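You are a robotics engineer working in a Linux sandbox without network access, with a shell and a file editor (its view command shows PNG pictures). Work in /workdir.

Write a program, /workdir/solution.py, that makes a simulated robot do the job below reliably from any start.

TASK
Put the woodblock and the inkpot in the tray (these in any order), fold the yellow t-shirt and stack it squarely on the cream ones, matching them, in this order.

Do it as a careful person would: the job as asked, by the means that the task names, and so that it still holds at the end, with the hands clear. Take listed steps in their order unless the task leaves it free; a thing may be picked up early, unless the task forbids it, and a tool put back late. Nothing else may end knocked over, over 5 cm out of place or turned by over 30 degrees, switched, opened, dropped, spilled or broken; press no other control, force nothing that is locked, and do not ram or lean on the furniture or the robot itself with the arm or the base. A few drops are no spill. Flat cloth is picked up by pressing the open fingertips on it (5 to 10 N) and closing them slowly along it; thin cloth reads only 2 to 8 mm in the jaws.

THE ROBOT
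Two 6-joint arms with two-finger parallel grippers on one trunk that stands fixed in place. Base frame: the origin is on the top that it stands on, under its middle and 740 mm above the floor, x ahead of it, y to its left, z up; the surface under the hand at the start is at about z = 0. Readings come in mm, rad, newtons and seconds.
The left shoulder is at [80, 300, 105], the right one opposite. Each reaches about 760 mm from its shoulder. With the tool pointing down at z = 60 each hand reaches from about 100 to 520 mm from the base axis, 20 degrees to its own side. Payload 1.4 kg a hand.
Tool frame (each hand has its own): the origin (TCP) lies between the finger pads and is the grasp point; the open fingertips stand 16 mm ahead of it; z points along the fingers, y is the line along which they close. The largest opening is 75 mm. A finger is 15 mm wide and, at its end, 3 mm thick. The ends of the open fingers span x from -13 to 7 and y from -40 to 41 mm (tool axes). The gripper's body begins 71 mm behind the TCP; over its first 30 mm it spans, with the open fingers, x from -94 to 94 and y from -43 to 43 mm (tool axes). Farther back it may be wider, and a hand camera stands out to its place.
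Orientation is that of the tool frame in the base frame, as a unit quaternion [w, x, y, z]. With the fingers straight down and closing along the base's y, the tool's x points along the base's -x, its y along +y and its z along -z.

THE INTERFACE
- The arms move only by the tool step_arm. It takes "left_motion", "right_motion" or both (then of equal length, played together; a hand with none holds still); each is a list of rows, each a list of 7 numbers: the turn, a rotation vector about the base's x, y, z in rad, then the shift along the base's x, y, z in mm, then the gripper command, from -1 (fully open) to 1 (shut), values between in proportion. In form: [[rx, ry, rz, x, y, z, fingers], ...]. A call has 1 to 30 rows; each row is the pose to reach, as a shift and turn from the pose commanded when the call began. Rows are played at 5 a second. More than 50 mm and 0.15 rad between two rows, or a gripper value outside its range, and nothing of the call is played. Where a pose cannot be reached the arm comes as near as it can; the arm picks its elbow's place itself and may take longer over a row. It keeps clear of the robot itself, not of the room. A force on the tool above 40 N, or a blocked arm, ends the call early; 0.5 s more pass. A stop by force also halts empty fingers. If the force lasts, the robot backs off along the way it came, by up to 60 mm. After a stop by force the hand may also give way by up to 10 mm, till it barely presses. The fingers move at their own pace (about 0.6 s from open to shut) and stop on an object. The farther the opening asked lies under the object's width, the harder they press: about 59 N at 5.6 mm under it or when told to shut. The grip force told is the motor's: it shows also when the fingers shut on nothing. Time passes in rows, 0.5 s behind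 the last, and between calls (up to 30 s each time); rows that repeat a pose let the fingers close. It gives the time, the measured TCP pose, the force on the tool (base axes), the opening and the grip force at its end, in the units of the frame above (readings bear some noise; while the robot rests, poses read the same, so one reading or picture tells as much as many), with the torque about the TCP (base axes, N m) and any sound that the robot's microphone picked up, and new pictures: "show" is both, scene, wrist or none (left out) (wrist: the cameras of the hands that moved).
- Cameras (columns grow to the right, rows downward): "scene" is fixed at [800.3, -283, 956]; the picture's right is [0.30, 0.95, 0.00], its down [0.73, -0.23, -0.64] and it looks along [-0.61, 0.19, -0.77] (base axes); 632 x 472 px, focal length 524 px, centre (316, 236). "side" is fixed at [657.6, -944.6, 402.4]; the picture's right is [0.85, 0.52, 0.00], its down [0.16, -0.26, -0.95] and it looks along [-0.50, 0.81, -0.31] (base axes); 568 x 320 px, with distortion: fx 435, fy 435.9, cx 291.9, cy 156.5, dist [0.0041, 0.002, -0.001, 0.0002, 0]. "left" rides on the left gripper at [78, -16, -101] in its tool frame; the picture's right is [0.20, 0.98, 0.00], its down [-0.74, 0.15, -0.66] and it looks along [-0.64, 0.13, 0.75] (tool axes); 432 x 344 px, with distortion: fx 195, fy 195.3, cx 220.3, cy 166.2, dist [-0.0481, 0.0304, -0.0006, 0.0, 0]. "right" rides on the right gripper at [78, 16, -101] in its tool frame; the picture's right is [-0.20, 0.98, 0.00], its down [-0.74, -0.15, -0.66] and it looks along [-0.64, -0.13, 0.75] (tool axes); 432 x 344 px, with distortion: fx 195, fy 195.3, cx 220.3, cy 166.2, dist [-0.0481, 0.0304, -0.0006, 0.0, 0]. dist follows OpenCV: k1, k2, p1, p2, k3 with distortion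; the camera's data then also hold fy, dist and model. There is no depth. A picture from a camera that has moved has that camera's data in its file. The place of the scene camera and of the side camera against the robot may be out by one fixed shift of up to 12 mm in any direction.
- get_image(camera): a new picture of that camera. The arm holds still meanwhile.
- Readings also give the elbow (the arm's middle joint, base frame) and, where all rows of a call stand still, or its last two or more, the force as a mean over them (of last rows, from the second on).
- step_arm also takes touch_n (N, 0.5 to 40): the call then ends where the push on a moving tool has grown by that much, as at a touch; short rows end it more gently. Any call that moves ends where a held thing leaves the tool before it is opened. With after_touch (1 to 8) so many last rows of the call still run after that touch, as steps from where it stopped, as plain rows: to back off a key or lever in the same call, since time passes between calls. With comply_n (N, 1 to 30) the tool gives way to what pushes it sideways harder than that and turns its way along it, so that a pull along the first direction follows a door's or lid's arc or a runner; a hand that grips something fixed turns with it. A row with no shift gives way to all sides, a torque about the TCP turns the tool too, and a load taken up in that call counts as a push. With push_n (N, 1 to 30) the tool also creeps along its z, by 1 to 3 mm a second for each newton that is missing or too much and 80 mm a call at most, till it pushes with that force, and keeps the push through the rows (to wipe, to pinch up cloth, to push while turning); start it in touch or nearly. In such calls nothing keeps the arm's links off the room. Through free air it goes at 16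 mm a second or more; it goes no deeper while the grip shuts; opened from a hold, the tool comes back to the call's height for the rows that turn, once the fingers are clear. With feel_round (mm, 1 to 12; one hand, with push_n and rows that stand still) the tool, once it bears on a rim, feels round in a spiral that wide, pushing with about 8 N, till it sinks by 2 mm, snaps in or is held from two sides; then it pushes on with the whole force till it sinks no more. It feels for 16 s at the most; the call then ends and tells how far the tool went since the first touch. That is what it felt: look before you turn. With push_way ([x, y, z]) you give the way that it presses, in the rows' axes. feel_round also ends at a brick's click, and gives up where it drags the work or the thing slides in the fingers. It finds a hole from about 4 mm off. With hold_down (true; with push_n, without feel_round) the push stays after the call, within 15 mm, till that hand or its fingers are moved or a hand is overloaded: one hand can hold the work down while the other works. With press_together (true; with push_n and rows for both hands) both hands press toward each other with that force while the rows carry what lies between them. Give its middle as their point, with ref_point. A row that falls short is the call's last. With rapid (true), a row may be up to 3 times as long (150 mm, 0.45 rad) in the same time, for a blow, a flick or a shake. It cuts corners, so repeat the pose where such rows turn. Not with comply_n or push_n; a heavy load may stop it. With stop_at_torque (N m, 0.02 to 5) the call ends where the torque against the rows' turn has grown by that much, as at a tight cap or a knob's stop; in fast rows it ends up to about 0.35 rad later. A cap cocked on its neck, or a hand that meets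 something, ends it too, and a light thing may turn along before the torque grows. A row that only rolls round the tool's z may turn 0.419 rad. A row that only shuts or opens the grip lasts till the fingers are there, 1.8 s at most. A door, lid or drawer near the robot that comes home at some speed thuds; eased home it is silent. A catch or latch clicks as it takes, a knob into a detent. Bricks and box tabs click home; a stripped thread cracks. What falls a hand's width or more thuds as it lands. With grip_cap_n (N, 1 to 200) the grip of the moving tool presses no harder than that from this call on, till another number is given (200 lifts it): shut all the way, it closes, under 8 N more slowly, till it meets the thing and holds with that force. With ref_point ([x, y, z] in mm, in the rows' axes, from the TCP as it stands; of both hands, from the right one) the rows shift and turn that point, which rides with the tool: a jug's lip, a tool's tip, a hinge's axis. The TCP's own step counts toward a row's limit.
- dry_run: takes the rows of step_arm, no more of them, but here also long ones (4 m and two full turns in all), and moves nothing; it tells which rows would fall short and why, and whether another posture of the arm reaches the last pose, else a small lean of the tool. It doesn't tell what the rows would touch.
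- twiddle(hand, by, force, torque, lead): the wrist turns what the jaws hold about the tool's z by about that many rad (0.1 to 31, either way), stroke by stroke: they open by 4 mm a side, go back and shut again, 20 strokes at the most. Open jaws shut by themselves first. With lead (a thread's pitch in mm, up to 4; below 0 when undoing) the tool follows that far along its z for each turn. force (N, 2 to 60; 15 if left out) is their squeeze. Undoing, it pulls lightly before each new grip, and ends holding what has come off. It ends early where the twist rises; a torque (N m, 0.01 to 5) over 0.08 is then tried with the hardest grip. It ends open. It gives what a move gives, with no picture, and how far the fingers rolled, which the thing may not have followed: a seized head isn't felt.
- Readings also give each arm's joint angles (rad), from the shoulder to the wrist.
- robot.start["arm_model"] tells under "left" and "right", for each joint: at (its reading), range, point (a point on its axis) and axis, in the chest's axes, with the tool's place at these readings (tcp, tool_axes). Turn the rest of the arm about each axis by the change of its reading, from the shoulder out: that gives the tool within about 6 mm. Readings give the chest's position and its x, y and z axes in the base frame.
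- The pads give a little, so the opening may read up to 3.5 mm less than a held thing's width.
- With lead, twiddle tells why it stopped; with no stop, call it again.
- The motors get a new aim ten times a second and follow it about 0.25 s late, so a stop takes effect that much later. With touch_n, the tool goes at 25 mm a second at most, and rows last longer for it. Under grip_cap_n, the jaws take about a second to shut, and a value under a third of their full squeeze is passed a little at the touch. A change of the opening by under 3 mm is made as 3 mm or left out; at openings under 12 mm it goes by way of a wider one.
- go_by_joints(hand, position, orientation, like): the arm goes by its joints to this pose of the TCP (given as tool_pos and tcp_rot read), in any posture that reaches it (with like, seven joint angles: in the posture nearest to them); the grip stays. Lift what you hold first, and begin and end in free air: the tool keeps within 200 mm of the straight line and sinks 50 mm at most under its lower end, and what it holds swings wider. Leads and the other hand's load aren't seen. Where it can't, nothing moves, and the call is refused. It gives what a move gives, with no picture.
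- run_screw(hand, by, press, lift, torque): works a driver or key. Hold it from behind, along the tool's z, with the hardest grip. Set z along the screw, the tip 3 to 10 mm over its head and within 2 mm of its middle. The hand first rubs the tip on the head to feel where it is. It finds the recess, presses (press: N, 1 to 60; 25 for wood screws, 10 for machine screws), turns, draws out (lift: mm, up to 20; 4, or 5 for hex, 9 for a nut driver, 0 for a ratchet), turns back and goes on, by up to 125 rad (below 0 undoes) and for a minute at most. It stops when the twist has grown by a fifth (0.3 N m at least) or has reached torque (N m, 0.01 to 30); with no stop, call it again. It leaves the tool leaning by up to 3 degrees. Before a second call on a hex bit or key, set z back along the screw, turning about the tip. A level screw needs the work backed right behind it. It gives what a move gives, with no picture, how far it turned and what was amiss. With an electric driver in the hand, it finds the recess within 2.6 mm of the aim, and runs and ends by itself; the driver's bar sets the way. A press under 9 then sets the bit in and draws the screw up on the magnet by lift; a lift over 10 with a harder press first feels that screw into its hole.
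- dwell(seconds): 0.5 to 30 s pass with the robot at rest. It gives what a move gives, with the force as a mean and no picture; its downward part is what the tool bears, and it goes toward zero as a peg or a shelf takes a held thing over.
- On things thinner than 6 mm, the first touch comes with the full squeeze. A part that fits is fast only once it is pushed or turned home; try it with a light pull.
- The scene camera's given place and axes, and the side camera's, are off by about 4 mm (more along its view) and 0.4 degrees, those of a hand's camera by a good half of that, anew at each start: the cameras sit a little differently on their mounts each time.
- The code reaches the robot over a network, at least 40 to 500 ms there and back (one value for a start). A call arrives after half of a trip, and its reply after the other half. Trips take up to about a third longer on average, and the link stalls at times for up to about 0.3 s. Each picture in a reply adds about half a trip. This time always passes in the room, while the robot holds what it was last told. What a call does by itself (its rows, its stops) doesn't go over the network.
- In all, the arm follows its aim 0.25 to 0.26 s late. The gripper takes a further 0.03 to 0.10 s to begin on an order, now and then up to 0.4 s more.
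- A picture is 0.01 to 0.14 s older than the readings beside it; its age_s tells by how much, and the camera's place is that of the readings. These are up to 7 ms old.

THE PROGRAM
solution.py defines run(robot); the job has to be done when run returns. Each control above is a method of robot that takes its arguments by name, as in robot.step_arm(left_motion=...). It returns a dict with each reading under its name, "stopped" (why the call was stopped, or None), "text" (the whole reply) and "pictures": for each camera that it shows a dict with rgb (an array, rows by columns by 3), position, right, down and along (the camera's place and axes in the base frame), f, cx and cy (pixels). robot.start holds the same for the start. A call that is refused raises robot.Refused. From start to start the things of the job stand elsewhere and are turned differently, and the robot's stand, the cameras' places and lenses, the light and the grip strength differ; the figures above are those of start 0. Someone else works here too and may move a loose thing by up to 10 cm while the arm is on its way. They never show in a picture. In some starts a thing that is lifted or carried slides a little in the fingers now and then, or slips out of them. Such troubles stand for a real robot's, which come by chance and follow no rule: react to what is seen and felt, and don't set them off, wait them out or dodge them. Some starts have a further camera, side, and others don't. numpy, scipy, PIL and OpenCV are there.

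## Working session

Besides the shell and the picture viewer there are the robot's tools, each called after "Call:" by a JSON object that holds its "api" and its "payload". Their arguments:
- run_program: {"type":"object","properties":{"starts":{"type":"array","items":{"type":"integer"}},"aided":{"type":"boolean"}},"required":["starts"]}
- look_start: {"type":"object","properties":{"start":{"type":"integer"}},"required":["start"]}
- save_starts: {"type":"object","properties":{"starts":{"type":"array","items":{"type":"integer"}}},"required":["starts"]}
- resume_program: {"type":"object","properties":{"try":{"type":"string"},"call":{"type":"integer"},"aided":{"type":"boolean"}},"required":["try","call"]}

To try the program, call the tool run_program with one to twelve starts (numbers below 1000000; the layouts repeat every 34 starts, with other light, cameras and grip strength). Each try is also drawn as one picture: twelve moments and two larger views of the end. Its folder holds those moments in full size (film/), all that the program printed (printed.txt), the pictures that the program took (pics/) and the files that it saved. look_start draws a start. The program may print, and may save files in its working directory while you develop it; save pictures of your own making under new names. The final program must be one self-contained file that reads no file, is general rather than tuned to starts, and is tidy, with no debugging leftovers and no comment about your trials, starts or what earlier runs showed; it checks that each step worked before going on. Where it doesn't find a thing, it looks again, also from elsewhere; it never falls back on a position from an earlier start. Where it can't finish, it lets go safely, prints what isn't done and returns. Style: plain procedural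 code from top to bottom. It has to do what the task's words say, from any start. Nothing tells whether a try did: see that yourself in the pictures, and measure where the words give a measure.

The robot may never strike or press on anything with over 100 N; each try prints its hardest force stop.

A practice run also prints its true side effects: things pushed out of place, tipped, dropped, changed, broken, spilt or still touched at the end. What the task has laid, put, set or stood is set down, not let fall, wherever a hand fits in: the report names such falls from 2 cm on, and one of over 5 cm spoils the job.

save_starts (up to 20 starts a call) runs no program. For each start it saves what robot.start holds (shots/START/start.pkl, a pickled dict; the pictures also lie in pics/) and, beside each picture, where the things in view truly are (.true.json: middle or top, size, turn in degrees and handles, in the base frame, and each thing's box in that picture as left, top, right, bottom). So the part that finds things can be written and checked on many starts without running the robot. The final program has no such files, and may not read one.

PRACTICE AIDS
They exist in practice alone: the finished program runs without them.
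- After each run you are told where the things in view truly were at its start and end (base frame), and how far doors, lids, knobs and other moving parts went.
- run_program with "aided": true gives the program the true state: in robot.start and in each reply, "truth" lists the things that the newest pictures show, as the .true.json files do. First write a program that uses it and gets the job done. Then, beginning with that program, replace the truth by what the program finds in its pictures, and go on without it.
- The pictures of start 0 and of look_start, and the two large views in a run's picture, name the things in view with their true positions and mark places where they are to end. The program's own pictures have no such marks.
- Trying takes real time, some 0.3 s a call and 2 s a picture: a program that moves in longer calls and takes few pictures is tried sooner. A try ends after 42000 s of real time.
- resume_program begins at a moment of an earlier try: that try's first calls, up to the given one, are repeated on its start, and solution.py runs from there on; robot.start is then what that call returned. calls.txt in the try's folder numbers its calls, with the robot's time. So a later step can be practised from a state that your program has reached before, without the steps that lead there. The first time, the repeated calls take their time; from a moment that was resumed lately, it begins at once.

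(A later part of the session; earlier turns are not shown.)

View /workdir/pics/m0.png

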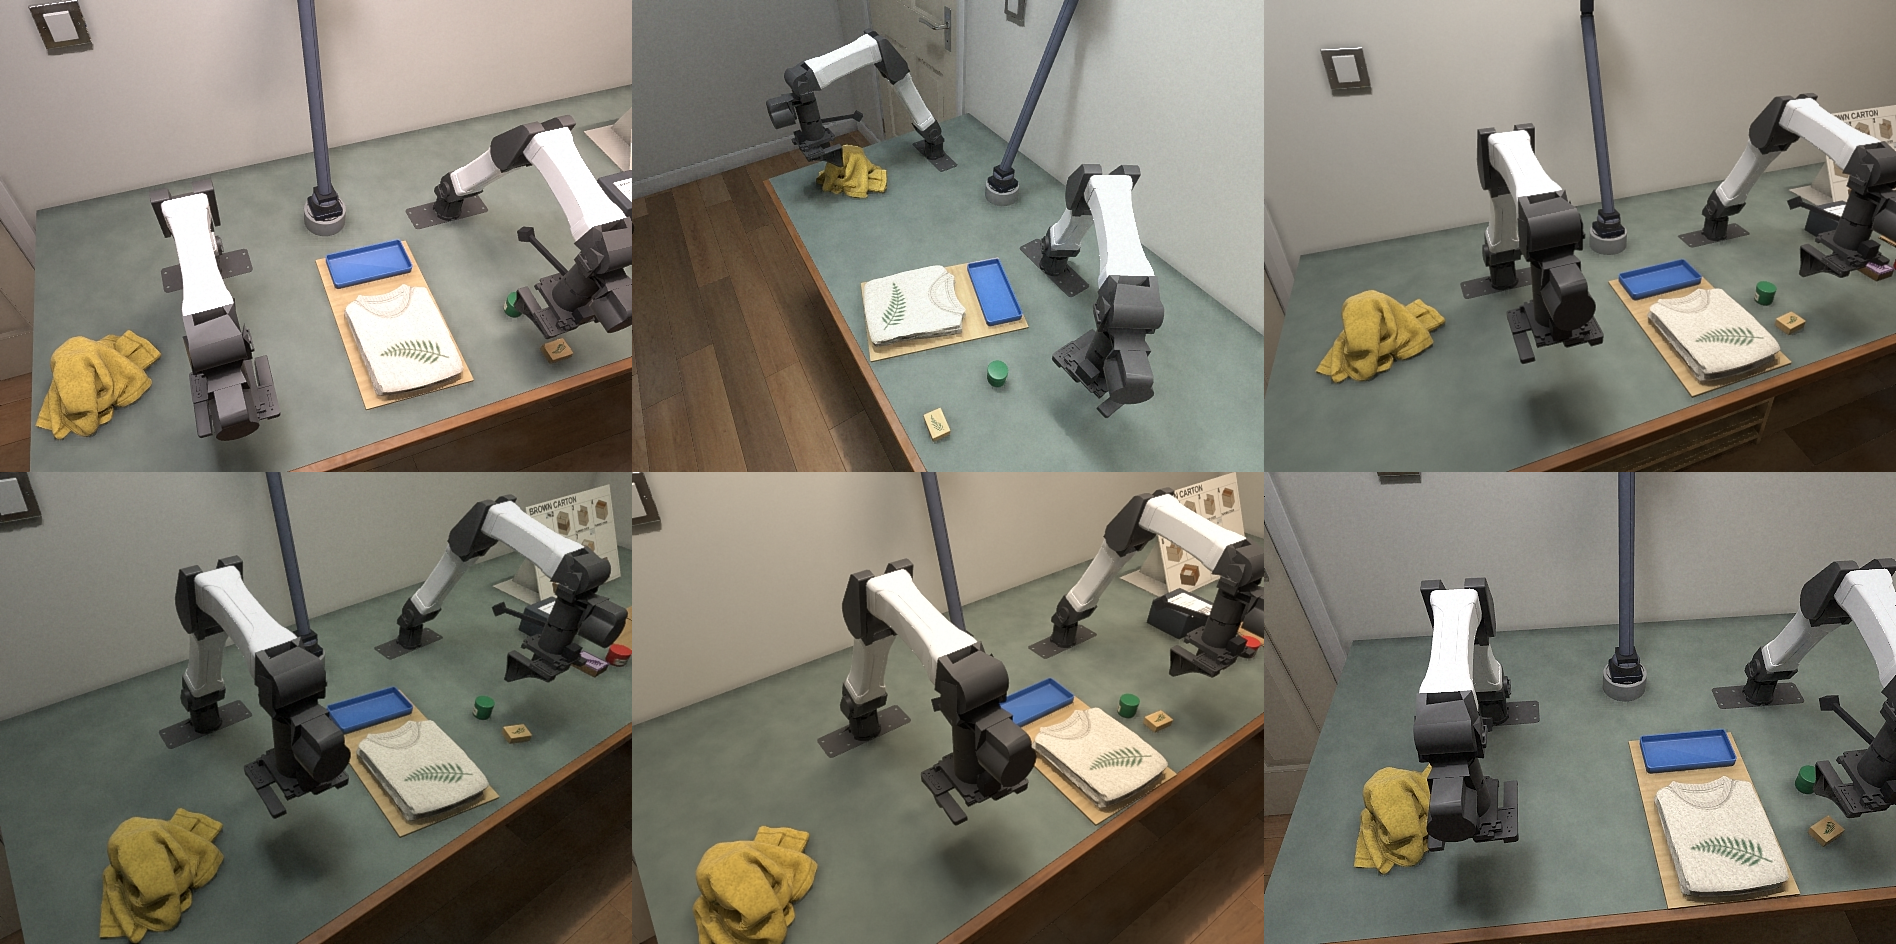

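```bash
cd /workdir; python3 -c "
import json,pickle,numpy as np
for i in range(34):
    T={}
    for c in ['side','left','right','scene']:
        for x in json.load(open(f'shots/{i}/pics/000_{c}.true.json'))['things']:
            T[x['name']]=x
    s=pickle.load(open(f'shots/{i}/start.pkl','rb'))
    y=T['yellow t-shirt'];c=np.array(y['centre']);n=np.array(y['neck'])-c
    a=np.arctan2(n[1],n[0]);R=np.array([[np.cos(a),np.sin(a)],[-np.sin(a),np.cos(a)]])
    oc=((np.array(y['own_corners'])-c)[:,:2]@R.T).round().astype(int).tolist()
    b=T['stock board']
    f=lambda v:[int(q) for q in v[:2]]
    print(i,'cam',s['pictures']['scene']['position'].round().astype(int).tolist(),'Y',f(c),round(np.degrees(a))%360,y['top_z'],'B',f(b['centre']),b['yaw'],'ink',f(T['inkpot']['centre']),'wb',f(T['woodblock']['centre']),'pb',f(T.get('purple block',{'centre':[0,0]})['centre']), 'dev',np.abs(np.array(oc)-np.array([[-76,-23],[-8,3],[72,-84],[-72,61]])).max())
print(set(x['name'] for i in range(34) for c in ['side','scene'] for x in json.load(open(f'shots/{i}/pics/000_{c}.true.json'))['things']))
"
```

```text
0 cam [800, -283, 956] Y [266, -548] 153 111.0 B [296, 43] 88.0 ink [363, 303] wb [477, 329] pb [350, 655] dev 1
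1 cam [674, 774, 831] Y [354, -316] 167 111.0 B [370, 249] 71.0 ink [369, 470] wb [525, 487] pb [400, 855] dev 3
2 cam [954, -460, 645] Y [174, -576] 147 111.0 B [338, 38] 90.0 ink [345, 228] wb [435, 218] pb [350, 555] dev 2
3 cam [854, -547, 713] Y [362, -516] 154 111.0 B [367, -4] 80.0 ink [377, 233] wb [469, 236] pb [400, 605] dev 3
4 cam [815, -619, 749] Y [300, -626] 167 111.0 B [349, 35] 87.0 ink [352, 205] wb [417, 227] pb [350, 555] dev 1
5 cam [876, -187, 816] Y [316, -449] 177 111.0 B [351, 94] 91.0 ink [319, 304] wb [424, 295] pb [350, 655] dev 2
6 cam [735, -6, 944] Y [183, -599] 142 111.0 B [299, -15] 78.0 ink [306, 204] wb [462, 216] pb [350, 555] dev 3
7 cam [1237, -542, 876] Y [213, -518] 173 111.0 B [331, 28] 88.0 ink [328, 274] wb [472, 314] pb [350, 655] dev 3
8 cam [591, 821, 831] Y [277, -207] 153 111.0 B [389, 307] 90.0 ink [375, 519] wb [487, 557] pb [400, 905] dev 4
9 cam [-138, -718, 840] Y [160, -522] 143 111.0 B [276, 68] 97.0 ink [286, 262] wb [424, 279] pb [300, 605] dev 2
10 cam [604, 1093, 1072] Y [346, -192] 175 111.0 B [358, 354] 98.0 ink [377, 566] wb [496, 589] pb [400, 905] dev 2
11 cam [345, 975, 989] Y [277, -409] 165 111.0 B [348, 131] 103.0 ink [405, 384] wb [469, 356] pb [400, 705] dev 2
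12 cam [1245, -338, 914] Y [213, -536] 157 111.0 B [302, 24] 91.0 ink [360, 197] wb [459, 205] pb [350, 555] dev 2
13 cam [4, -1033, 1030] Y [320, -493] 151 111.0 B [318, 61] 89.0 ink [325, 303] wb [413, 340] pb [350, 655] dev 2
14 cam [1113, -491, 1012] Y [213, -529] 166 111.0 B [306, 46] 77.0 ink [343, 276] wb [413, 316] pb [350, 655] dev 1
15 cam [620, -588, 853] Y [324, -491] 169 111.0 B [326, 77] 103.0 ink [351, 307] wb [483, 276] pb [350, 655] dev 2
16 cam [921, -177, 850] Y [239, -659] 165 111.0 B [307, -15] 84.0 ink [342, 230] wb [475, 235] pb [350, 555] dev 2
17 cam [810, -322, 852] Y [195, -592] 146 111.0 B [290, -5] 91.0 ink [297, 261] wb [423, 232] pb [300, 605] dev 3
18 cam [-38, -611, 923] Y [323, -510] 169 111.0 B [311, 68] 98.0 ink [379, 313] wb [479, 284] pb [350, 655] dev 3
19 cam [710, -493, 881] Y [312, -372] 166 111.0 B [347, 194] 85.0 ink [429, 446] wb [524, 440] pb [400, 805] dev 1
20 cam [-73, -651, 972] Y [225, -648] 158 111.0 B [300, -20] 88.0 ink [322, 236] wb [398, 214] pb [350, 555] dev 3
21 cam [19, -737, 896] Y [148, -576] 163 111.0 B [279, -5] 96.0 ink [282, 274] wb [433, 279] pb [300, 605] dev 1
22 cam [416, -649, 941] Y [189, -551] 151 111.0 B [327, 0] 75.0 ink [326, 237] wb [478, 219] pb [350, 555] dev 1
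23 cam [105, -630, 887] Y [273, -422] 164 111.0 B [370, 117] 81.0 ink [365, 348] wb [460, 314] pb [400, 705] dev 2
24 cam [873, -585, 1184] Y [197, -521] 156 111.0 B [341, 92] 96.0 ink [345, 315] wb [450, 298] pb [350, 655] dev 2
25 cam [1099, -564, 1016] Y [300, -613] 160 111.0 B [335, -1] 95.0 ink [309, 199] wb [405, 220] pb [350, 555] dev 3
26 cam [-89, -735, 758] Y [285, -526] 158 111.0 B [324, 61] 86.0 ink [348, 332] wb [473, 271] pb [350, 655] dev 2
27 cam [1533, -194, 1228] Y [209, -607] 163 111.0 B [308, -2] 87.0 ink [330, 233] wb [463, 187] pb [350, 555] dev 2
28 cam [838, -389, 838] Y [242, -522] 165 111.0 B [314, 12] 81.0 ink [345, 224] wb [458, 229] pb [350, 555] dev 2
29 cam [864, 343, 957] Y [346, -286] 177 111.0 B [400, 371] 92.0 ink [375, 552] wb [465, 569] pb [400, 905] dev 3
30 cam [88, -666, 951] Y [225, -582] 165 111.0 B [307, 4] 81.0 ink [352, 189] wb [451, 213] pb [350, 555] dev 2
31 cam [-85, -741, 824] Y [259, -514] 156 111.0 B [297, 66] 110.0 ink [327, 290] wb [411, 303] pb [350, 655] dev 2
32 cam [865, -477, 767] Y [227, -595] 172 111.0 B [343, 37] 87.0 ink [324, 224] wb [451, 197] pb [350, 555] dev 3
33 cam [920, -549, 664] Y [240, -550] 145 111.0 B [338, 22] 86.0 ink [378, 198] wb [479, 221] pb [350, 555] dev 2
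{'slip stone', 'stock board', 'slip strop', 'yellow t-shirt', 'label feeder', 'folded cream t-shirt', 'purple block', 'inkpot', 'polishing bar', 'address label', 'woodblock', 'tray'}
```

View /workdir/pics/m6.png

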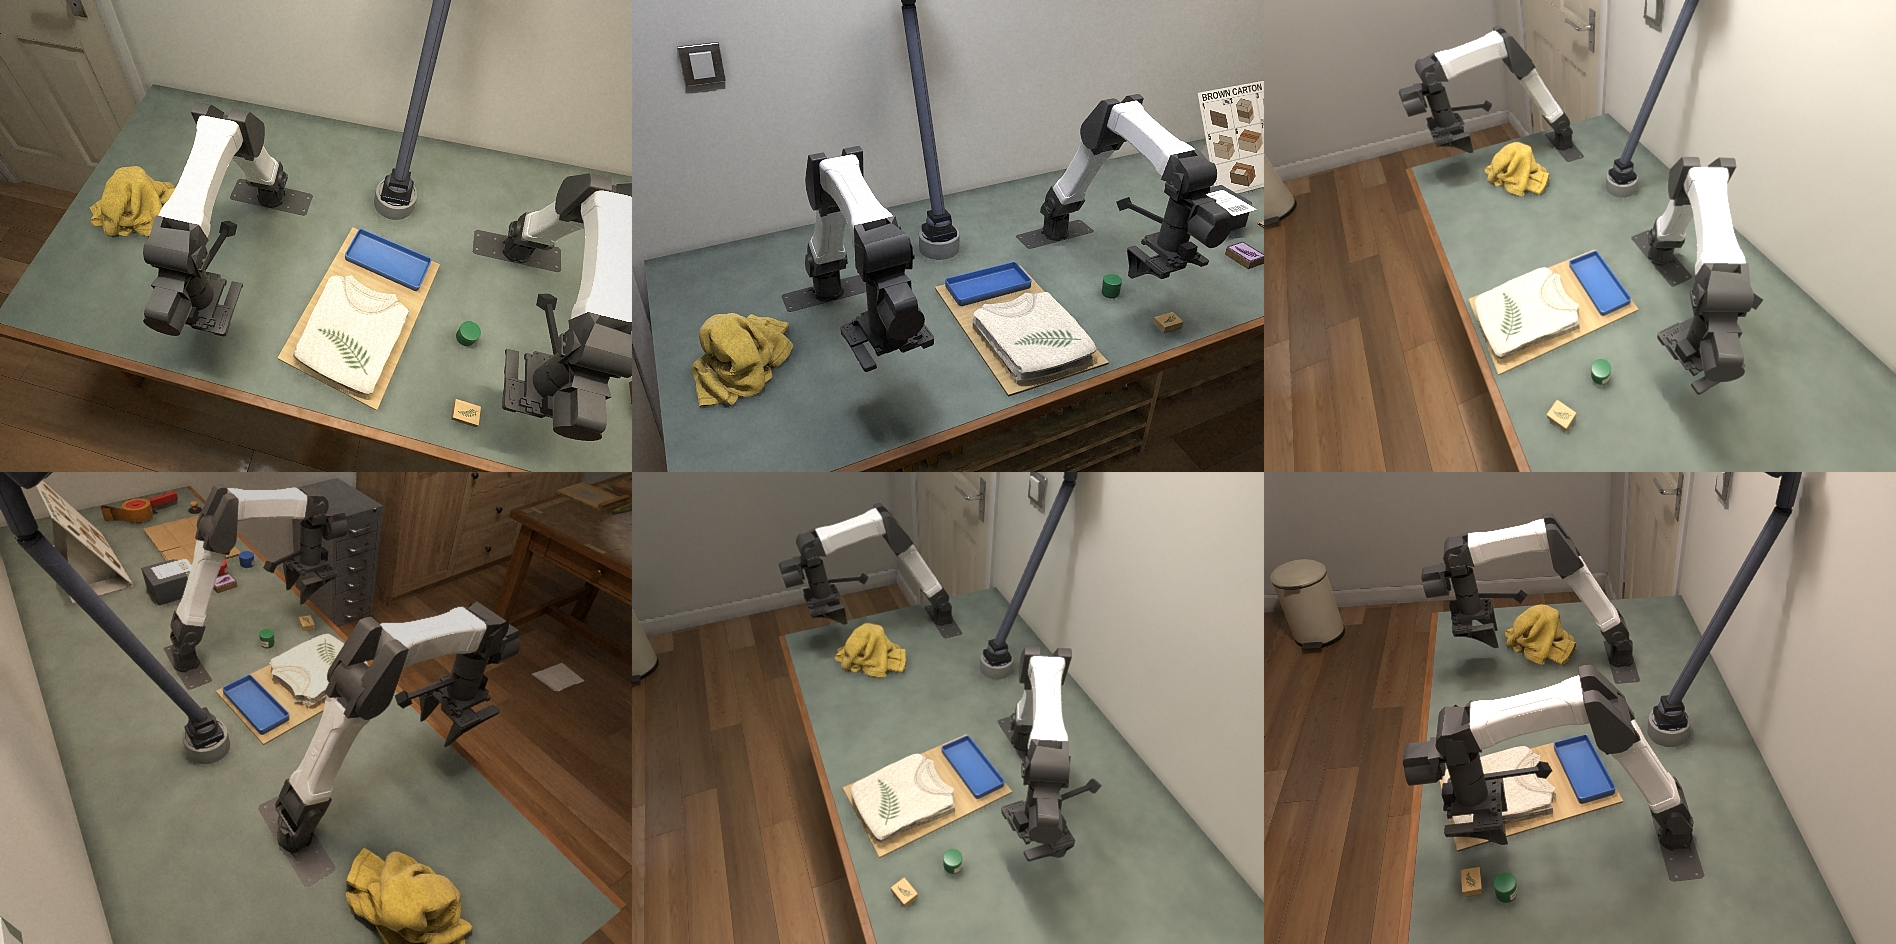

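```bash
cd /workdir; which gcc g++ cc clang tcc rustc go as ld; python3 -c "
import pkgutil
print(sorted(m.name for m in pkgutil.iter_modules() if 'site-packages' in str(m.module_finder)))"; lscpu | egrep 'Model name|Flags' | cut -c1-600; python3 - <<'E'
import pickle,numpy as np,cv2
def proj(p,P):
    d=P-np.array(p['position']);x=d@p['right'];y=d@p['down'];z=d@p['along']
    return np.stack([p['f']*x/z+p['cx'],p.get('fy',p['f'])*y/z+p['cy']],-1)
out=[]
for i in [0,8,20,9,27,29]:
    s=pickle.load(open(f'shots/{i}/start.pkl','rb'));p=s['pictures']['scene']
    X,Y=np.meshgrid(np.arange(-250,650,2.),np.arange(-1000,700,2.),indexing='ij')
    uv=proj(p,np.stack([X,Y,0*X],-1)).astype(np.float32)
    im=cv2.remap(p['rgb'],uv[...,0],uv[...,1],cv2.INTER_CUBIC)[...,::-1].copy()
    for x in range(-200,650,100): cv2.line(im,(0,(x+250)//2),(850,(x+250)//2),(255,255,255) if x else (0,0,255),1); cv2.putText(im,str(x),(0,(x+250)//2-2),0,.4,(0,255,255))
    for y in range(-1000,700,100): cv2.line(im,((y+1000)//2,0),((y+1000)//2,450),(255,255,255) if y else (0,0,255),1); cv2.putText(im,str(y),((y+1000)//2,10),0,.4,(0,255,255))
    out.append(im)
cv2.imwrite('pics/top.png',np.vstack([np.hstack(out[k:k+2]) for k in (0,2,4)]))
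E
```

```text
['OpenGL', 'PIL', 'absl', 'etils', 'fsspec', 'glfw', 'importlib_resources', 'mujoco', 'numpy', 'scipy', 'typing_extensions', 'zipp']which: no gcc in (/usr/local/sbin:/usr/local/bin:/usr/sbin:/usr/bin:/sbin:/bin)
which: no g++ in (/usr/local/sbin:/usr/local/bin:/usr/sbin:/usr/bin:/sbin:/bin)
which: no cc in (/usr/local/sbin:/usr/local/bin:/usr/sbin:/usr/bin:/sbin:/bin)
which: no clang in (/usr/local/sbin:/usr/local/bin:/usr/sbin:/usr/bin:/sbin:/bin)
which: no tcc in (/usr/local/sbin:/usr/local/bin:/usr/sbin:/usr/bin:/sbin:/bin)
which: no rustc in (/usr/local/sbin:/usr/local/bin:/usr/sbin:/usr/bin:/sbin:/bin)
which: no go in (/usr/local/sbin:/usr/local/bin:/usr/sbin:/usr/bin:/sbin:/bin)
which: no as in (/usr/local/sbin:/usr/local/bin:/usr/sbin:/usr/bin:/sbin:/bin)
which: no ld in (/usr/local/sbin:/usr/local/bin:/usr/sbin:/usr/bin:/sbin:/bin)
bash: lscpu: command not found
```

View /workdir/pics/top.png

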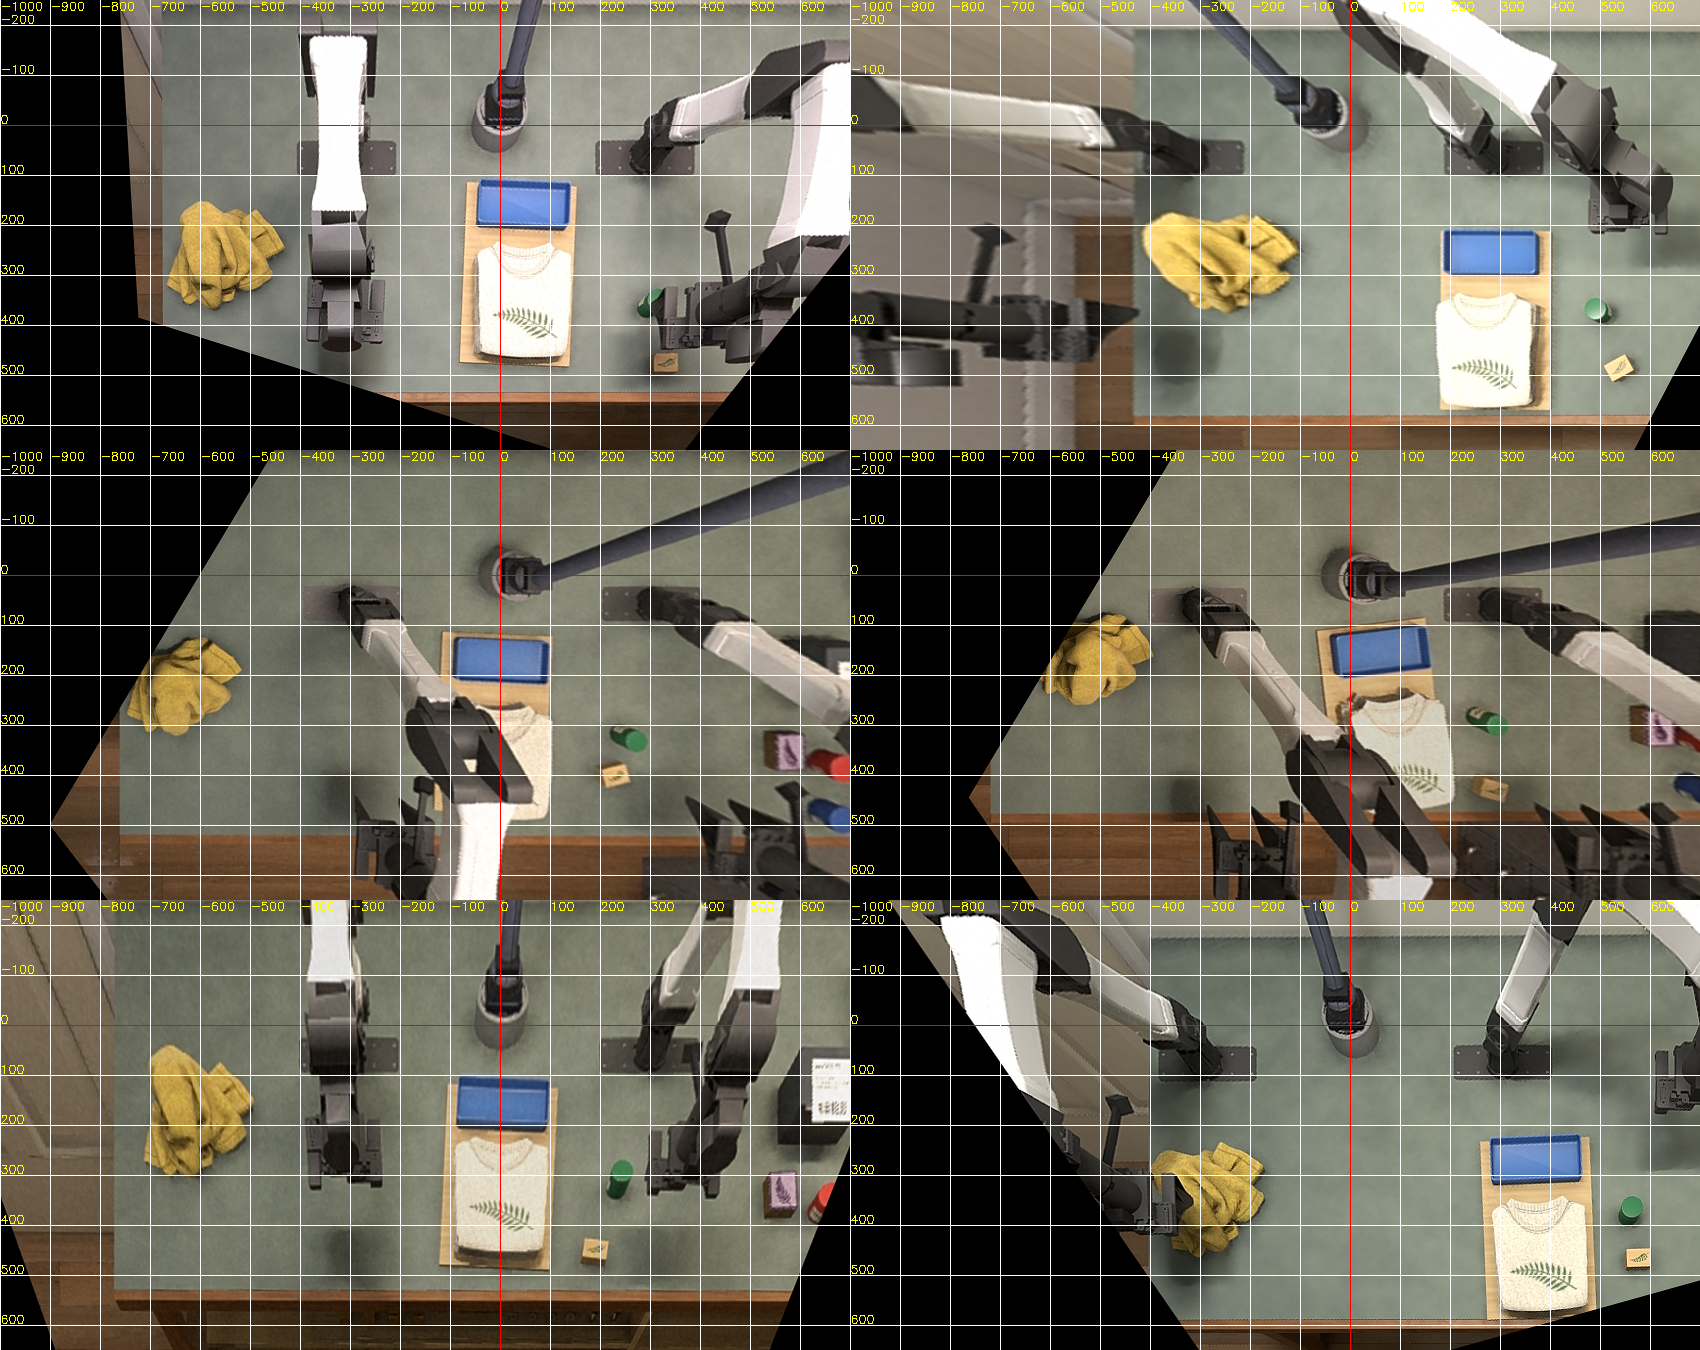

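Call:
{"api": "run_program", "payload": {"starts": [8], "aided": true}}

```text
start 8: the program ran to its end; ended at 29 s after 23 calls; force stops 1, the hardest at 50 N; side effects: shirt is still touched; picture: runs/003_start8/film.png
truly, at the start (base frame, mm): woodblock middle [487.0, 557.0, 10.0], turned -61.0 degrees; tray top [260.0, 307.0, 10.0], turned 90.0 degrees; inkpot middle [375.0, 519.0, 20.0], turned -121.0 degrees; yellow t-shirt middle [277.0, -207.0, 32.0], its own corners (two of the hem, then the upper outer ends) [[356.0, -217.0, 1.0], [283.0, -212.0, 1.0], [248.0, -100.0, 1.0], [316.0, -293.0, 1.0]], the middle of its top edge [200.0, -168.0, 5.0], 21% lying open; tray middle [260.0, 307.0, 17.0], turned 90.0 degrees; address label middle [265.0, 965.0, 75.0], turned 90.0 degrees; label feeder middle [239.0, 965.0, 38.0], turned 90.0 degrees; purple block middle [400.0, 905.0, 12.0], turned -178.0 degrees; stock board middle [389.0, 307.0, 3.0], turned 90.0 degrees; folded cream t-shirt middle [453.0, 308.0, 37.0], turned 90.0 degrees; folded cream t-shirt middle [446.0, 307.0, 16.0], turned 89.0 degrees
truly, at the end (base frame, mm): woodblock middle [487.0, 557.0, 10.0], turned -61.0 degrees; tray top [260.0, 307.0, 10.0], turned 90.0 degrees; inkpot middle [375.0, 519.0, 20.0], turned -121.0 degrees; yellow t-shirt middle [378.0, -246.0, 331.0], its own corners (two of the hem, then the upper outer ends) [[439.0, -234.0, 407.0], [392.0, -183.0, 213.0], [340.0, -303.0, 141.0], [475.0, -229.0, 283.0]], the middle of its top edge [344.0, -237.0, 247.0], 14% lying open; tray middle [260.0, 307.0, 17.0], turned 90.0 degrees; stock board middle [389.0, 307.0, 3.0], turned 90.0 degrees; folded cream t-shirt middle [453.0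, 308.0, 37.0], turned 90.0 degrees; folded cream t-shirt middle [446.0, 307.0, 16.0], turned 89.0 degrees
 326.6 -191.9   26.2] F [-1.2, -1.0, 5.0] w 49.0
time_s: 15.8
left_tool_pos: [270.4, 510.4, 145.9]
left_tcp_rot: [0.002, -0.001, 1.0, 0.005]
left_force: [-0.4, -0.4, 0.4]
left_mean force: [-0.18, -0.1, -0.09]
left_moment: [0.0, -0.03, 0.02]
left_grip_width: 75.0
left_gripper_force: 0.0
left_joint angles: [-0.688, 0.216, 0.0, 1.501, 1.414, 1.576, -0.686]
left_elbow: [119.1, 348.9, 362.8]
right_tool_pos: [326.6, -191.9, 26.2]
right_tcp_rot: [0.196, -0.148, 0.965, 0.089]
right_force: [-1.2, -1.0, 5.0]
right_mean force: [-1.56, -0.77, 5.02]
right_moment: [-0.16, -0.01, -0.01]
right_grip_width: 49.0
right_gripper_force: 0.0
right_joint angles: [0.316, -0.073, 0.0, 2.318, 0.476, 1.461, 0.037]
right_elbow: [61.0, -299.9, 368.0]
right joints allow a turn about the tool's z of: [2.094, -2.269]
chest position: [0.0, 0.0, 105.0]
chest axes: [[1.0, 0.0, 0.0001], [0.0, 1.0, 0.0], [-0.0001, 0.0, 1.0]]
stops so far: 1, the hardest at 50 N
shut t=19.6 None | l cmd [400. 300. 220.] at [270.4 510.3 145.9] F [0.0, 0.3, 0.4] w 75.0 | r cmd [ 326. -193.   30.] at [ 335.  -186.1   24.8] F [-0.9, -2.8, 7.9] w 7.8
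time_s: 19.6
left_tool_pos: [270.4, 510.3, 145.9]
left_tcp_rot: [0.002, -0.001, 1.0, 0.005]
left_force: [0.0, 0.3, 0.4]
left_mean force: [0.0, 0.14, 0.15]
left_moment: [0.01, -0.01, 0.0]
left_grip_width: 75.0
left_gripper_force: 0.1
left_joint angles: [-0.688, 0.216, 0.0, 1.501, 1.414, 1.576, -0.686]
left_elbow: [119.1, 348.9, 362.8]
right_tool_pos: [335.0, -186.1, 24.8]
right_tcp_rot: [0.209, -0.15, 0.962, 0.096]
right_force: [-0.9, -2.8, 7.9]
right_mean force: [-1.84, -1.47, 6.96]
right_moment: [-0.03, -0.02, 0.03]
right_grip_width: 7.8
right_gripper_force: 28.8
right_joint angles: [0.321, -0.056, 0.0, 2.316, 0.431, 1.454, 0.04]
right_elbow: [65.0, -298.0, 369.0]
right joints allow a turn about the tool's z of: [2.094, -2.269]
chest position: [0.0, 0.0, 105.0]
chest axes: [[1.0, 0.0, 0.0001], [0.0, 1.0, -0.0001], [-0.0001, 0.0001, 1.0]]
stops so far: 1, the hardest at 50 N
 t=21.8 None | l cmd [400. 300. 220.] at [270.4 510.4 145.9] F [0.6, -0.2, -0.5] w 75.0 | r cmd [ 335. -186.  225.] at [ 328.3 -188.5  211.6] F [-1.8, -0.7, -1.9] w 7.1
 t=24.4 None | l cmd [400. 300. 220.] at [270.4 510.3 145.9] F [-0.1, 0.6, 0.7] w 75.0 | r cmd [ 420. -250.  520.] at [ 393.6 -236.1  441.7] F [-0.6, 0.0, -1.5] w 7.1
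 t=28.2 None | l cmd [350. 100. 300.] at [222.3 310.8 224.7] F [-0.8, 0.8, -1.8] w 75.0 | r cmd [ 420. -250.  520.] at [ 393.6 -236.1  441.7] F [-0.9, 0.3, -0.6] w 7.1
```

```bash
cd /workdir; ls
```

```text
dev
pics
runs
shots
solution.py
start0
truths.txt
```

```bash
cd /workdir/runs/003_start8; ls -la --time-style=full-iso . pics film | cut -c30-; cat calls.txt | cut -c1-200; grep -v -E '^(left|right|chest|time_s)' printed.txt | cut -c1-600
```

```text
096 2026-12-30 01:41:49.498826407 +0000 .
096 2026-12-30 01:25:30.354779598 +0000 ..
432 1970-01-01 00:00:00.000000000 +0000 calls.txt
096 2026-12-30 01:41:49.474826406 +0000 film
787 1970-01-01 00:00:00.000000000 +0000 film.png
944 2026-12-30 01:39:32.641792126 +0000 log.pkl
096 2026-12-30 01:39:32.632126751 +0000 pics
121 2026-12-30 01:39:22.282151929 +0000 printed.txt
299 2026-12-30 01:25:30.363827886 +0000 solution.py



96 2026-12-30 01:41:49.474826406 +0000 .
96 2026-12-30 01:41:49.498826407 +0000 ..
46 1970-01-01 00:00:00.000000000 +0000 00_0s.png
57 1970-01-01 00:00:00.000000000 +0000 01_5s.png
57 1970-01-01 00:00:00.000000000 +0000 02_5s.png
69 1970-01-01 00:00:00.000000000 +0000 03_10s.png
21 1970-01-01 00:00:00.000000000 +0000 04_16s.png
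21 1970-01-01 00:00:00.000000000 +0000 05_16s.png
60 1970-01-01 00:00:00.000000000 +0000 06_22s.png
60 1970-01-01 00:00:00.000000000 +0000 07_22s.png
22 1970-01-01 00:00:00.000000000 +0000 08_22s.png
37 1970-01-01 00:00:00.000000000 +0000 09_25s.png
37 1970-01-01 00:00:00.000000000 +0000 10_25s.png
20 1970-01-01 00:00:00.000000000 +0000 11_29s.png



96 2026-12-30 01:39:32.632126751 +0000 .
96 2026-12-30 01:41:49.498826407 +0000 ..
68 1970-01-01 00:00:00.000000000 +0000 000_left.json
42 1970-01-01 00:00:00.000000000 +0000 000_left.png
71 1970-01-01 00:00:00.000000000 +0000 000_right.json
92 1970-01-01 00:00:00.000000000 +0000 000_right.png
93 1970-01-01 00:00:00.000000000 +0000 000_scene.json
29 1970-01-01 00:00:00.000000000 +0000 000_scene.png
69 1970-01-01 00:00:00.000000000 +0000 000_side.json
59 1970-01-01 00:00:00.000000000 +0000 000_side.png
72 1970-01-01 00:00:00.000000000 +0000 003_right.json
15 1970-01-01 00:00:00.000000000 +0000 003_right.png
70 1970-01-01 00:00:00.000000000 +0000 006_right.json
01 1970-01-01 00:00:00.000000000 +0000 006_right.png
70 1970-01-01 00:00:00.000000000 +0000 008_right.json
14 1970-01-01 00:00:00.000000000 +0000 008_right.png
73 1970-01-01 00:00:00.000000000 +0000 011_right.json
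86 1970-01-01 00:00:00.000000000 +0000 011_right.png
71 1970-01-01 00:00:00.000000000 +0000 013_right.json
93 1970-01-01 00:00:00.000000000 +0000 013_right.png
69 1970-01-01 00:00:00.000000000 +0000 017_right.json
68 1970-01-01 00:00:00.000000000 +0000 017_right.png
72 1970-01-01 00:00:00.000000000 +0000 019_right.json
98 1970-01-01 00:00:00.000000000 +0000 019_right.png
92 1970-01-01 00:00:00.000000000 +0000 022_scene.json
65 1970-01-01 00:00:00.000000000 +0000 022_scene.png
93 1970-01-01 00:00:00.000000000 +0000 024_scene.json
06 1970-01-01 00:00:00.000000000 +0000 024_scene.png
69 1970-01-01 00:00:00.000000000 +0000 025_side.json
51 1970-01-01 00:00:00.000000000 +0000 025_side.png
71 1970-01-01 00:00:00.000000000 +0000 027_left.json
43 1970-01-01 00:00:00.000000000 +0000 027_left.png
1 1.5 s step_arm
2 2.5 s step_arm
3 2.7 s get_image
4 5.1 s step_arm
5 5.3 s get_image
6 7.7 s step_arm
7 7.9 s get_image
8 10.1 s step_arm
9 10.3 s get_image
10 11.9 s step_arm
11 12.2 s get_image
12 14.0 s step_arm
13 15.8 s step_arm
14 16.1 s get_image
15 19.6 s step_arm
16 19.9 s get_image
17 21.8 s step_arm
18 22.1 s get_image
19 24.4 s step_arm
20 24.7 s get_image
21 25.1 s get_image
22 28.2 s step_arm
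23 28.5 s get_image
[{'name': 'woodblock', 'centre': [487.0, 557.0, 10.0], 'size': [48.0, 36.0, 20.0], 'yaw': -61.0, 'tilt': 0, 'foot_top_z': [0.0, 20.0]}, {'name': 'tray', 'top': [260.0, 307.0, 10.0], 'size': [170.0, 76.0], 'yaw': 90.0}, {'name': 'inkpot', 'centre': [375.0, 519.0, 20.0], 'size': [42.0, 42.0, 40.0], 'yaw': -121.0, 'tilt': 0, 'foot_top_z': [0.0, 40.0]}, {'name': 'yellow t-shirt', 'centre': [277.0, -207.0, 32.0], 'corners': [[366.0, -276.0, 3.0], [253.0, -82.0, 8.0], [189.0, -144.0, 2.0], [328.0, -318.0, 4.0]], 'top_z': 111.0, 'own_corners': [[356.0, -217.0, 1.0], [283.0, -212.0, 1.0], [248.0, -100
 t=1.5 None | l cmd [400. 300. 220.] at [270.2 509.5 146. ] F [0.2, 1.1, 0.2] w 75.0 | r cmd [ 400. -300.  220.] at [ 399.7 -296.3  146.3] F [0.3, -1.6, -0.2] w 75.0
 t=2.5 None | l cmd [400. 300. 220.] at [270.4 509.9 145.7] F [1.2, -0.1, -0.6] w 75.0 | r cmd [ 317. -207.  230.] at [ 395.7 -293.7  143.3] F [1.8, 0.4, 0.7] w 75.0
{'stopped': None, 'text': 'taken', 'taken': '', 'truth': [{'name': 'woodblock', 'centre': [487.0, 557.0, 10.0], 'size': [48.0, 36.0, 20.0], 'yaw': -61.0, 'tilt': 0, 'foot_top_z': [0.0, 20.0]}, {'name': 'tray', 'top': [260.0, 307.0, 10.0], 'size': [170.0, 76.0], 'yaw': 90.0}, {'name': 'inkpot', 'centre': [375.0, 519.0, 20.0], 'size': [42.0, 42.0, 40.0], 'yaw': -121.0, 'tilt': 0, 'foot_top_z': [0.0, 40.0]}, {'name': 'yellow t-shirt', 'centre': [277.0, -207.0, 32.0], 'corners': [[366.0, -276.0, 3.0], [253.0, -82.0, 8.0], [189.0, -144.0, 2.0], [328.0, -318.0, 4.0]], 'top_z': 111.0, 'own_corners': 
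 t=5.1 None | l cmd [400. 300. 220.] at [270.5 509.9 145.8] F [-0.3, -0.1, 0.8] w 75.0 | r cmd [257. -87. 110.] at [ 339.  -179.1   29.4] F [0.5, -1.5, 6.5] w 75.0
 t=7.7 None | l cmd [400. 300. 220.] at [270.6 509.9 145.8] F [0.3, 0.2, -0.4] w 75.0 | r cmd [ 407. -207.  130.] at [ 472.9 -280.    43.1] F [-3.5, -0.4, -1.7] w 75.0
 t=10.1 None | l cmd [400. 300. 220.] at [270.6 509.9 145.9] F [-0.8, 0.9, -0.2] w 75.0 | r cmd [ 254. -121.  130.] at [ 318.7 -196.3   43. ] F [2.6, -0.8, 0.7] w 49.0
STOP time_s: 11.9
stops so far: 1, the hardest at 50 N
stopped in row 3 (right hand): the force on the tool passed its limit at 50 N (the readings are from after the stop); the commanded pose is now the measured one
 t=11.9 stopped in row 3 (right hand): the force on the tool passed its limit at 50 N (the readings are from after the stop); the commanded pose is now the measured one | l cmd [400. 300. 220.] at [270.1 510.8 145.7] F [-0.7, -1.0, -0.9] w 75.0 | r cmd [ 322. -196.   29.] at [ 321.9 -195.8   28.7] F [0.7, 2.2, 1.5] w 49.0
STOP time_s: 14.0
stops so far: 1, the hardest at 50 N
stopped in row 4 (right hand): the force on the tool changed by as much as was asked; the commanded pose now lies on the row's line, as far along as the tool got
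touch t=14.0 stopped in row 4 (right hand): the force on the tool changed by as much as was asked; the commanded pose now lies on the row's line, as far along as the tool got | l cmd [400. 300. 220.] at [270.4 510.4 145.9] F [0.3, -0.5, 0.8] w 75.0 | r cmd [ 326. -193.   30.] at [ 325.9 -193.4   29.9] F [-0.5, -0.1, 0.1] w 49.0
stops so far: 1, the hardest at 50 N
stopped in row 4 (right hand): the force on the tool changed by as much as was asked; the commanded pose now lies on the row's line, as far along as the tool got
push t=15.8 None | l cmd [400. 300. 220.] at [270.4 510.4 145.9] F [-0.4, -0.4, 0.4] w 75.0 | r cmd [ 326. -193.   30.] at [ 326.6 -191.9   26.2] F [-1.2, -1.0, 5.0] w 49.0
stops so far: 1, the hardest at 50 N
shut t=19.6 None | l cmd [400. 300. 220.] at [270.4 510.3 145.9] F [0.0, 0.3, 0.4] w 75.0 | r cmd [ 326. -193.   30.] at [ 335.  -186.1   24.8] F [-0.9, -2.8, 7.9] w 7.8
stops so far: 1, the hardest at 50 N
 t=21.8 None | l cmd [400. 300. 220.] at [270.4 510.4 145.9] F [0.6, -0.2, -0.5] w 75.0 | r cmd [ 335. -186.  225.] at [ 328.3 -188.5  211.6] F [-1.8, -0.7, -1.9] w 7.1
 t=24.4 None | l cmd [400. 300. 220.] at [270.4 510.3 145.9] F [-0.1, 0.6, 0.7] w 75.0 | r cmd [ 420. -250.  520.] at [ 393.6 -236.1  441.7] F [-0.6, 0.0, -1.5] w 7.1
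 t=28.2 None | l cmd [350. 100. 300.] at [222.3 310.8 224.7] F [-0.8, 0.8, -1.8] w 75.0 | r cmd [ 420. -250.  520.] at [ 393.6 -236.1  441.7] F [-0.9, 0.3, -0.6] w 7.1
```

View /workdir/runs/003_start8/film.png

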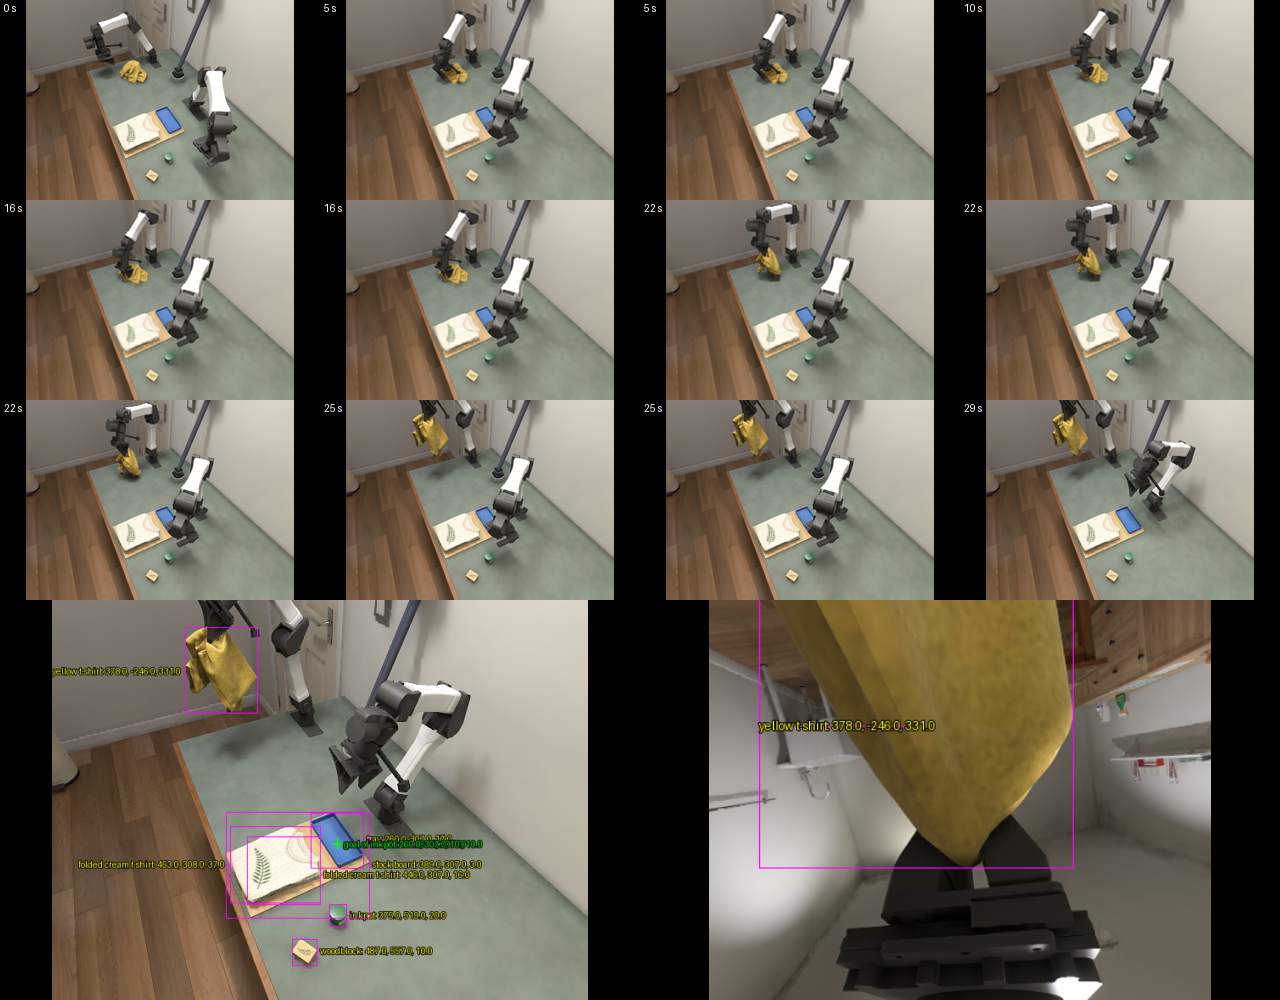

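```bash
cd /workdir/runs/003_start8; python3 -c "
import pickle
L=pickle.load(open('log.pkl','rb'))
print(L[0][3]); print(L[1][3])
"; head -c 1500 /dev/null; ls /workdir/runs
```

```text
time_s: 2.5
left_tool_pos: [270.4, 509.9, 145.7]
left_tcp_rot: [0.001, -0.001, 1.0, 0.005]
left_force: [1.2, -0.1, -0.6]
left_moment: [0.0, -0.03, 0.02]
left_grip_width: 75.0
left_gripper_force: 0.0
left_joint angles: [-0.688, 0.216, 0.0, 1.503, 1.415, 1.578, -0.684]
left_elbow: [119.1, 348.9, 362.8]
right_tool_pos: [395.7, -293.7, 143.3]
right_tcp_rot: [-0.018, -0.005, 1.0, 0.003]
right_force: [1.8, 0.4, 0.7]
right_moment: [0.02, -0.01, -0.02]
right_grip_width: 75.0
right_gripper_force: 0.1
right_joint angles: [0.016, 0.469, 0.0, 1.176, 1.531, 1.566, 0.005]
right_elbow: [199.0, -298.0, 340.1]
right hand out of reach, approached as far as the arm can: row 1 (row 1: joint 4 at its end (1 is at the shoulder); short by 26.0 mm and 0.105 rad)
right joints allow a turn about the tool's z of: [2.094, -2.094]
chest position: [0.0, 0.0, 105.0]
chest axes: [[1.0, 0.0, 0.0], [0.0, 1.0, 0.0], [0.0, 0.0, 1.0]]
time_s: 5.1
left_tool_pos: [270.5, 509.9, 145.8]
left_tcp_rot: [0.001, -0.001, 1.0, 0.005]
left_force: [-0.3, -0.1, 0.8]
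left_moment: [-0.01, -0.04, -0.04]
left_grip_width: 75.0
left_gripper_force: 0.0
left_joint angles: [-0.688, 0.216, 0.0, 1.501, 1.415, 1.578, -0.684]
left_elbow: [119.1, 348.9, 362.8]
right_tool_pos: [339.0, -179.1, 29.4]
right_tcp_rot: [0.169, 0.426, 0.889, -0.022]
right_force: [0.5, -1.5, 6.5]
right_moment: [-0.17, 0.24, 0.02]
right_grip_width: 75.0
right_gripper_force: 0.0
right_joint angles: [0.429, 0.063, 0.0, 2.138, 0.752, 1.859, 1.297]
right_elbow: [93.0, -285.1, 369.0]
right joints allow a turn about the tool's z of: [0.698, -3.665]
chest position: [0.0, 0.0, 105.0]
chest axes: [[1.0, 0.0, 0.0001], [0.0, 1.0, -0.0001], [-0.0001, 0.0001, 1.0]]
003_start8
```

```bash
cd /workdir; cat > dev/mont.py <<'E'
import sys,cv2,numpy as np
def mont(files,out,cols=4,w=480,labels=None):
    ims=[]
    for k,f in enumerate(files):
        im=cv2.imread(f) if isinstance(f,str) else f
        im=cv2.resize(im,(w,int(w*im.shape[0]/im.shape[1])),interpolation=cv2.INTER_CUBIC if w>im.shape[1] else cv2.INTER_AREA)
        t=labels[k] if labels else (f.split('/')[-3][-8:]+' '+f.split('/')[-1][:-4] if isinstance(f,str) else str(k))
        cv2.putText(im,t,(3,13),0,.45,(0,0,0),3);cv2.putText(im,t,(3,13),0,.45,(255,255,255),1)
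        ims.append(im)
    rows=[]
    for k in range(0,len(ims),cols):
        r=ims[k:k+cols];h=max(i.shape[0] for i in r)
        r=[np.pad(i,((0,h-i.shape[0]),(0,0),(0,0))) for i in r]
        r=np.hstack(r);rows.append(np.pad(r,((0,0),(0,cols*w-r.shape[1]),(0,0))))
    cv2.imwrite(out,np.vstack(rows))
if __name__=='__main__':
    mont(sys.argv[3:],'/workdir/pics/m.png',int(sys.argv[1]),int(sys.argv[2]))
E
R=runs/003_start8/pics; python3 dev/mont.py 3 560 $R/000_right.png $R/003_right.png $R/011_right.png $R/019_right.png $R/025_side.png $R/027_left.png
```

```text
(no output)
```

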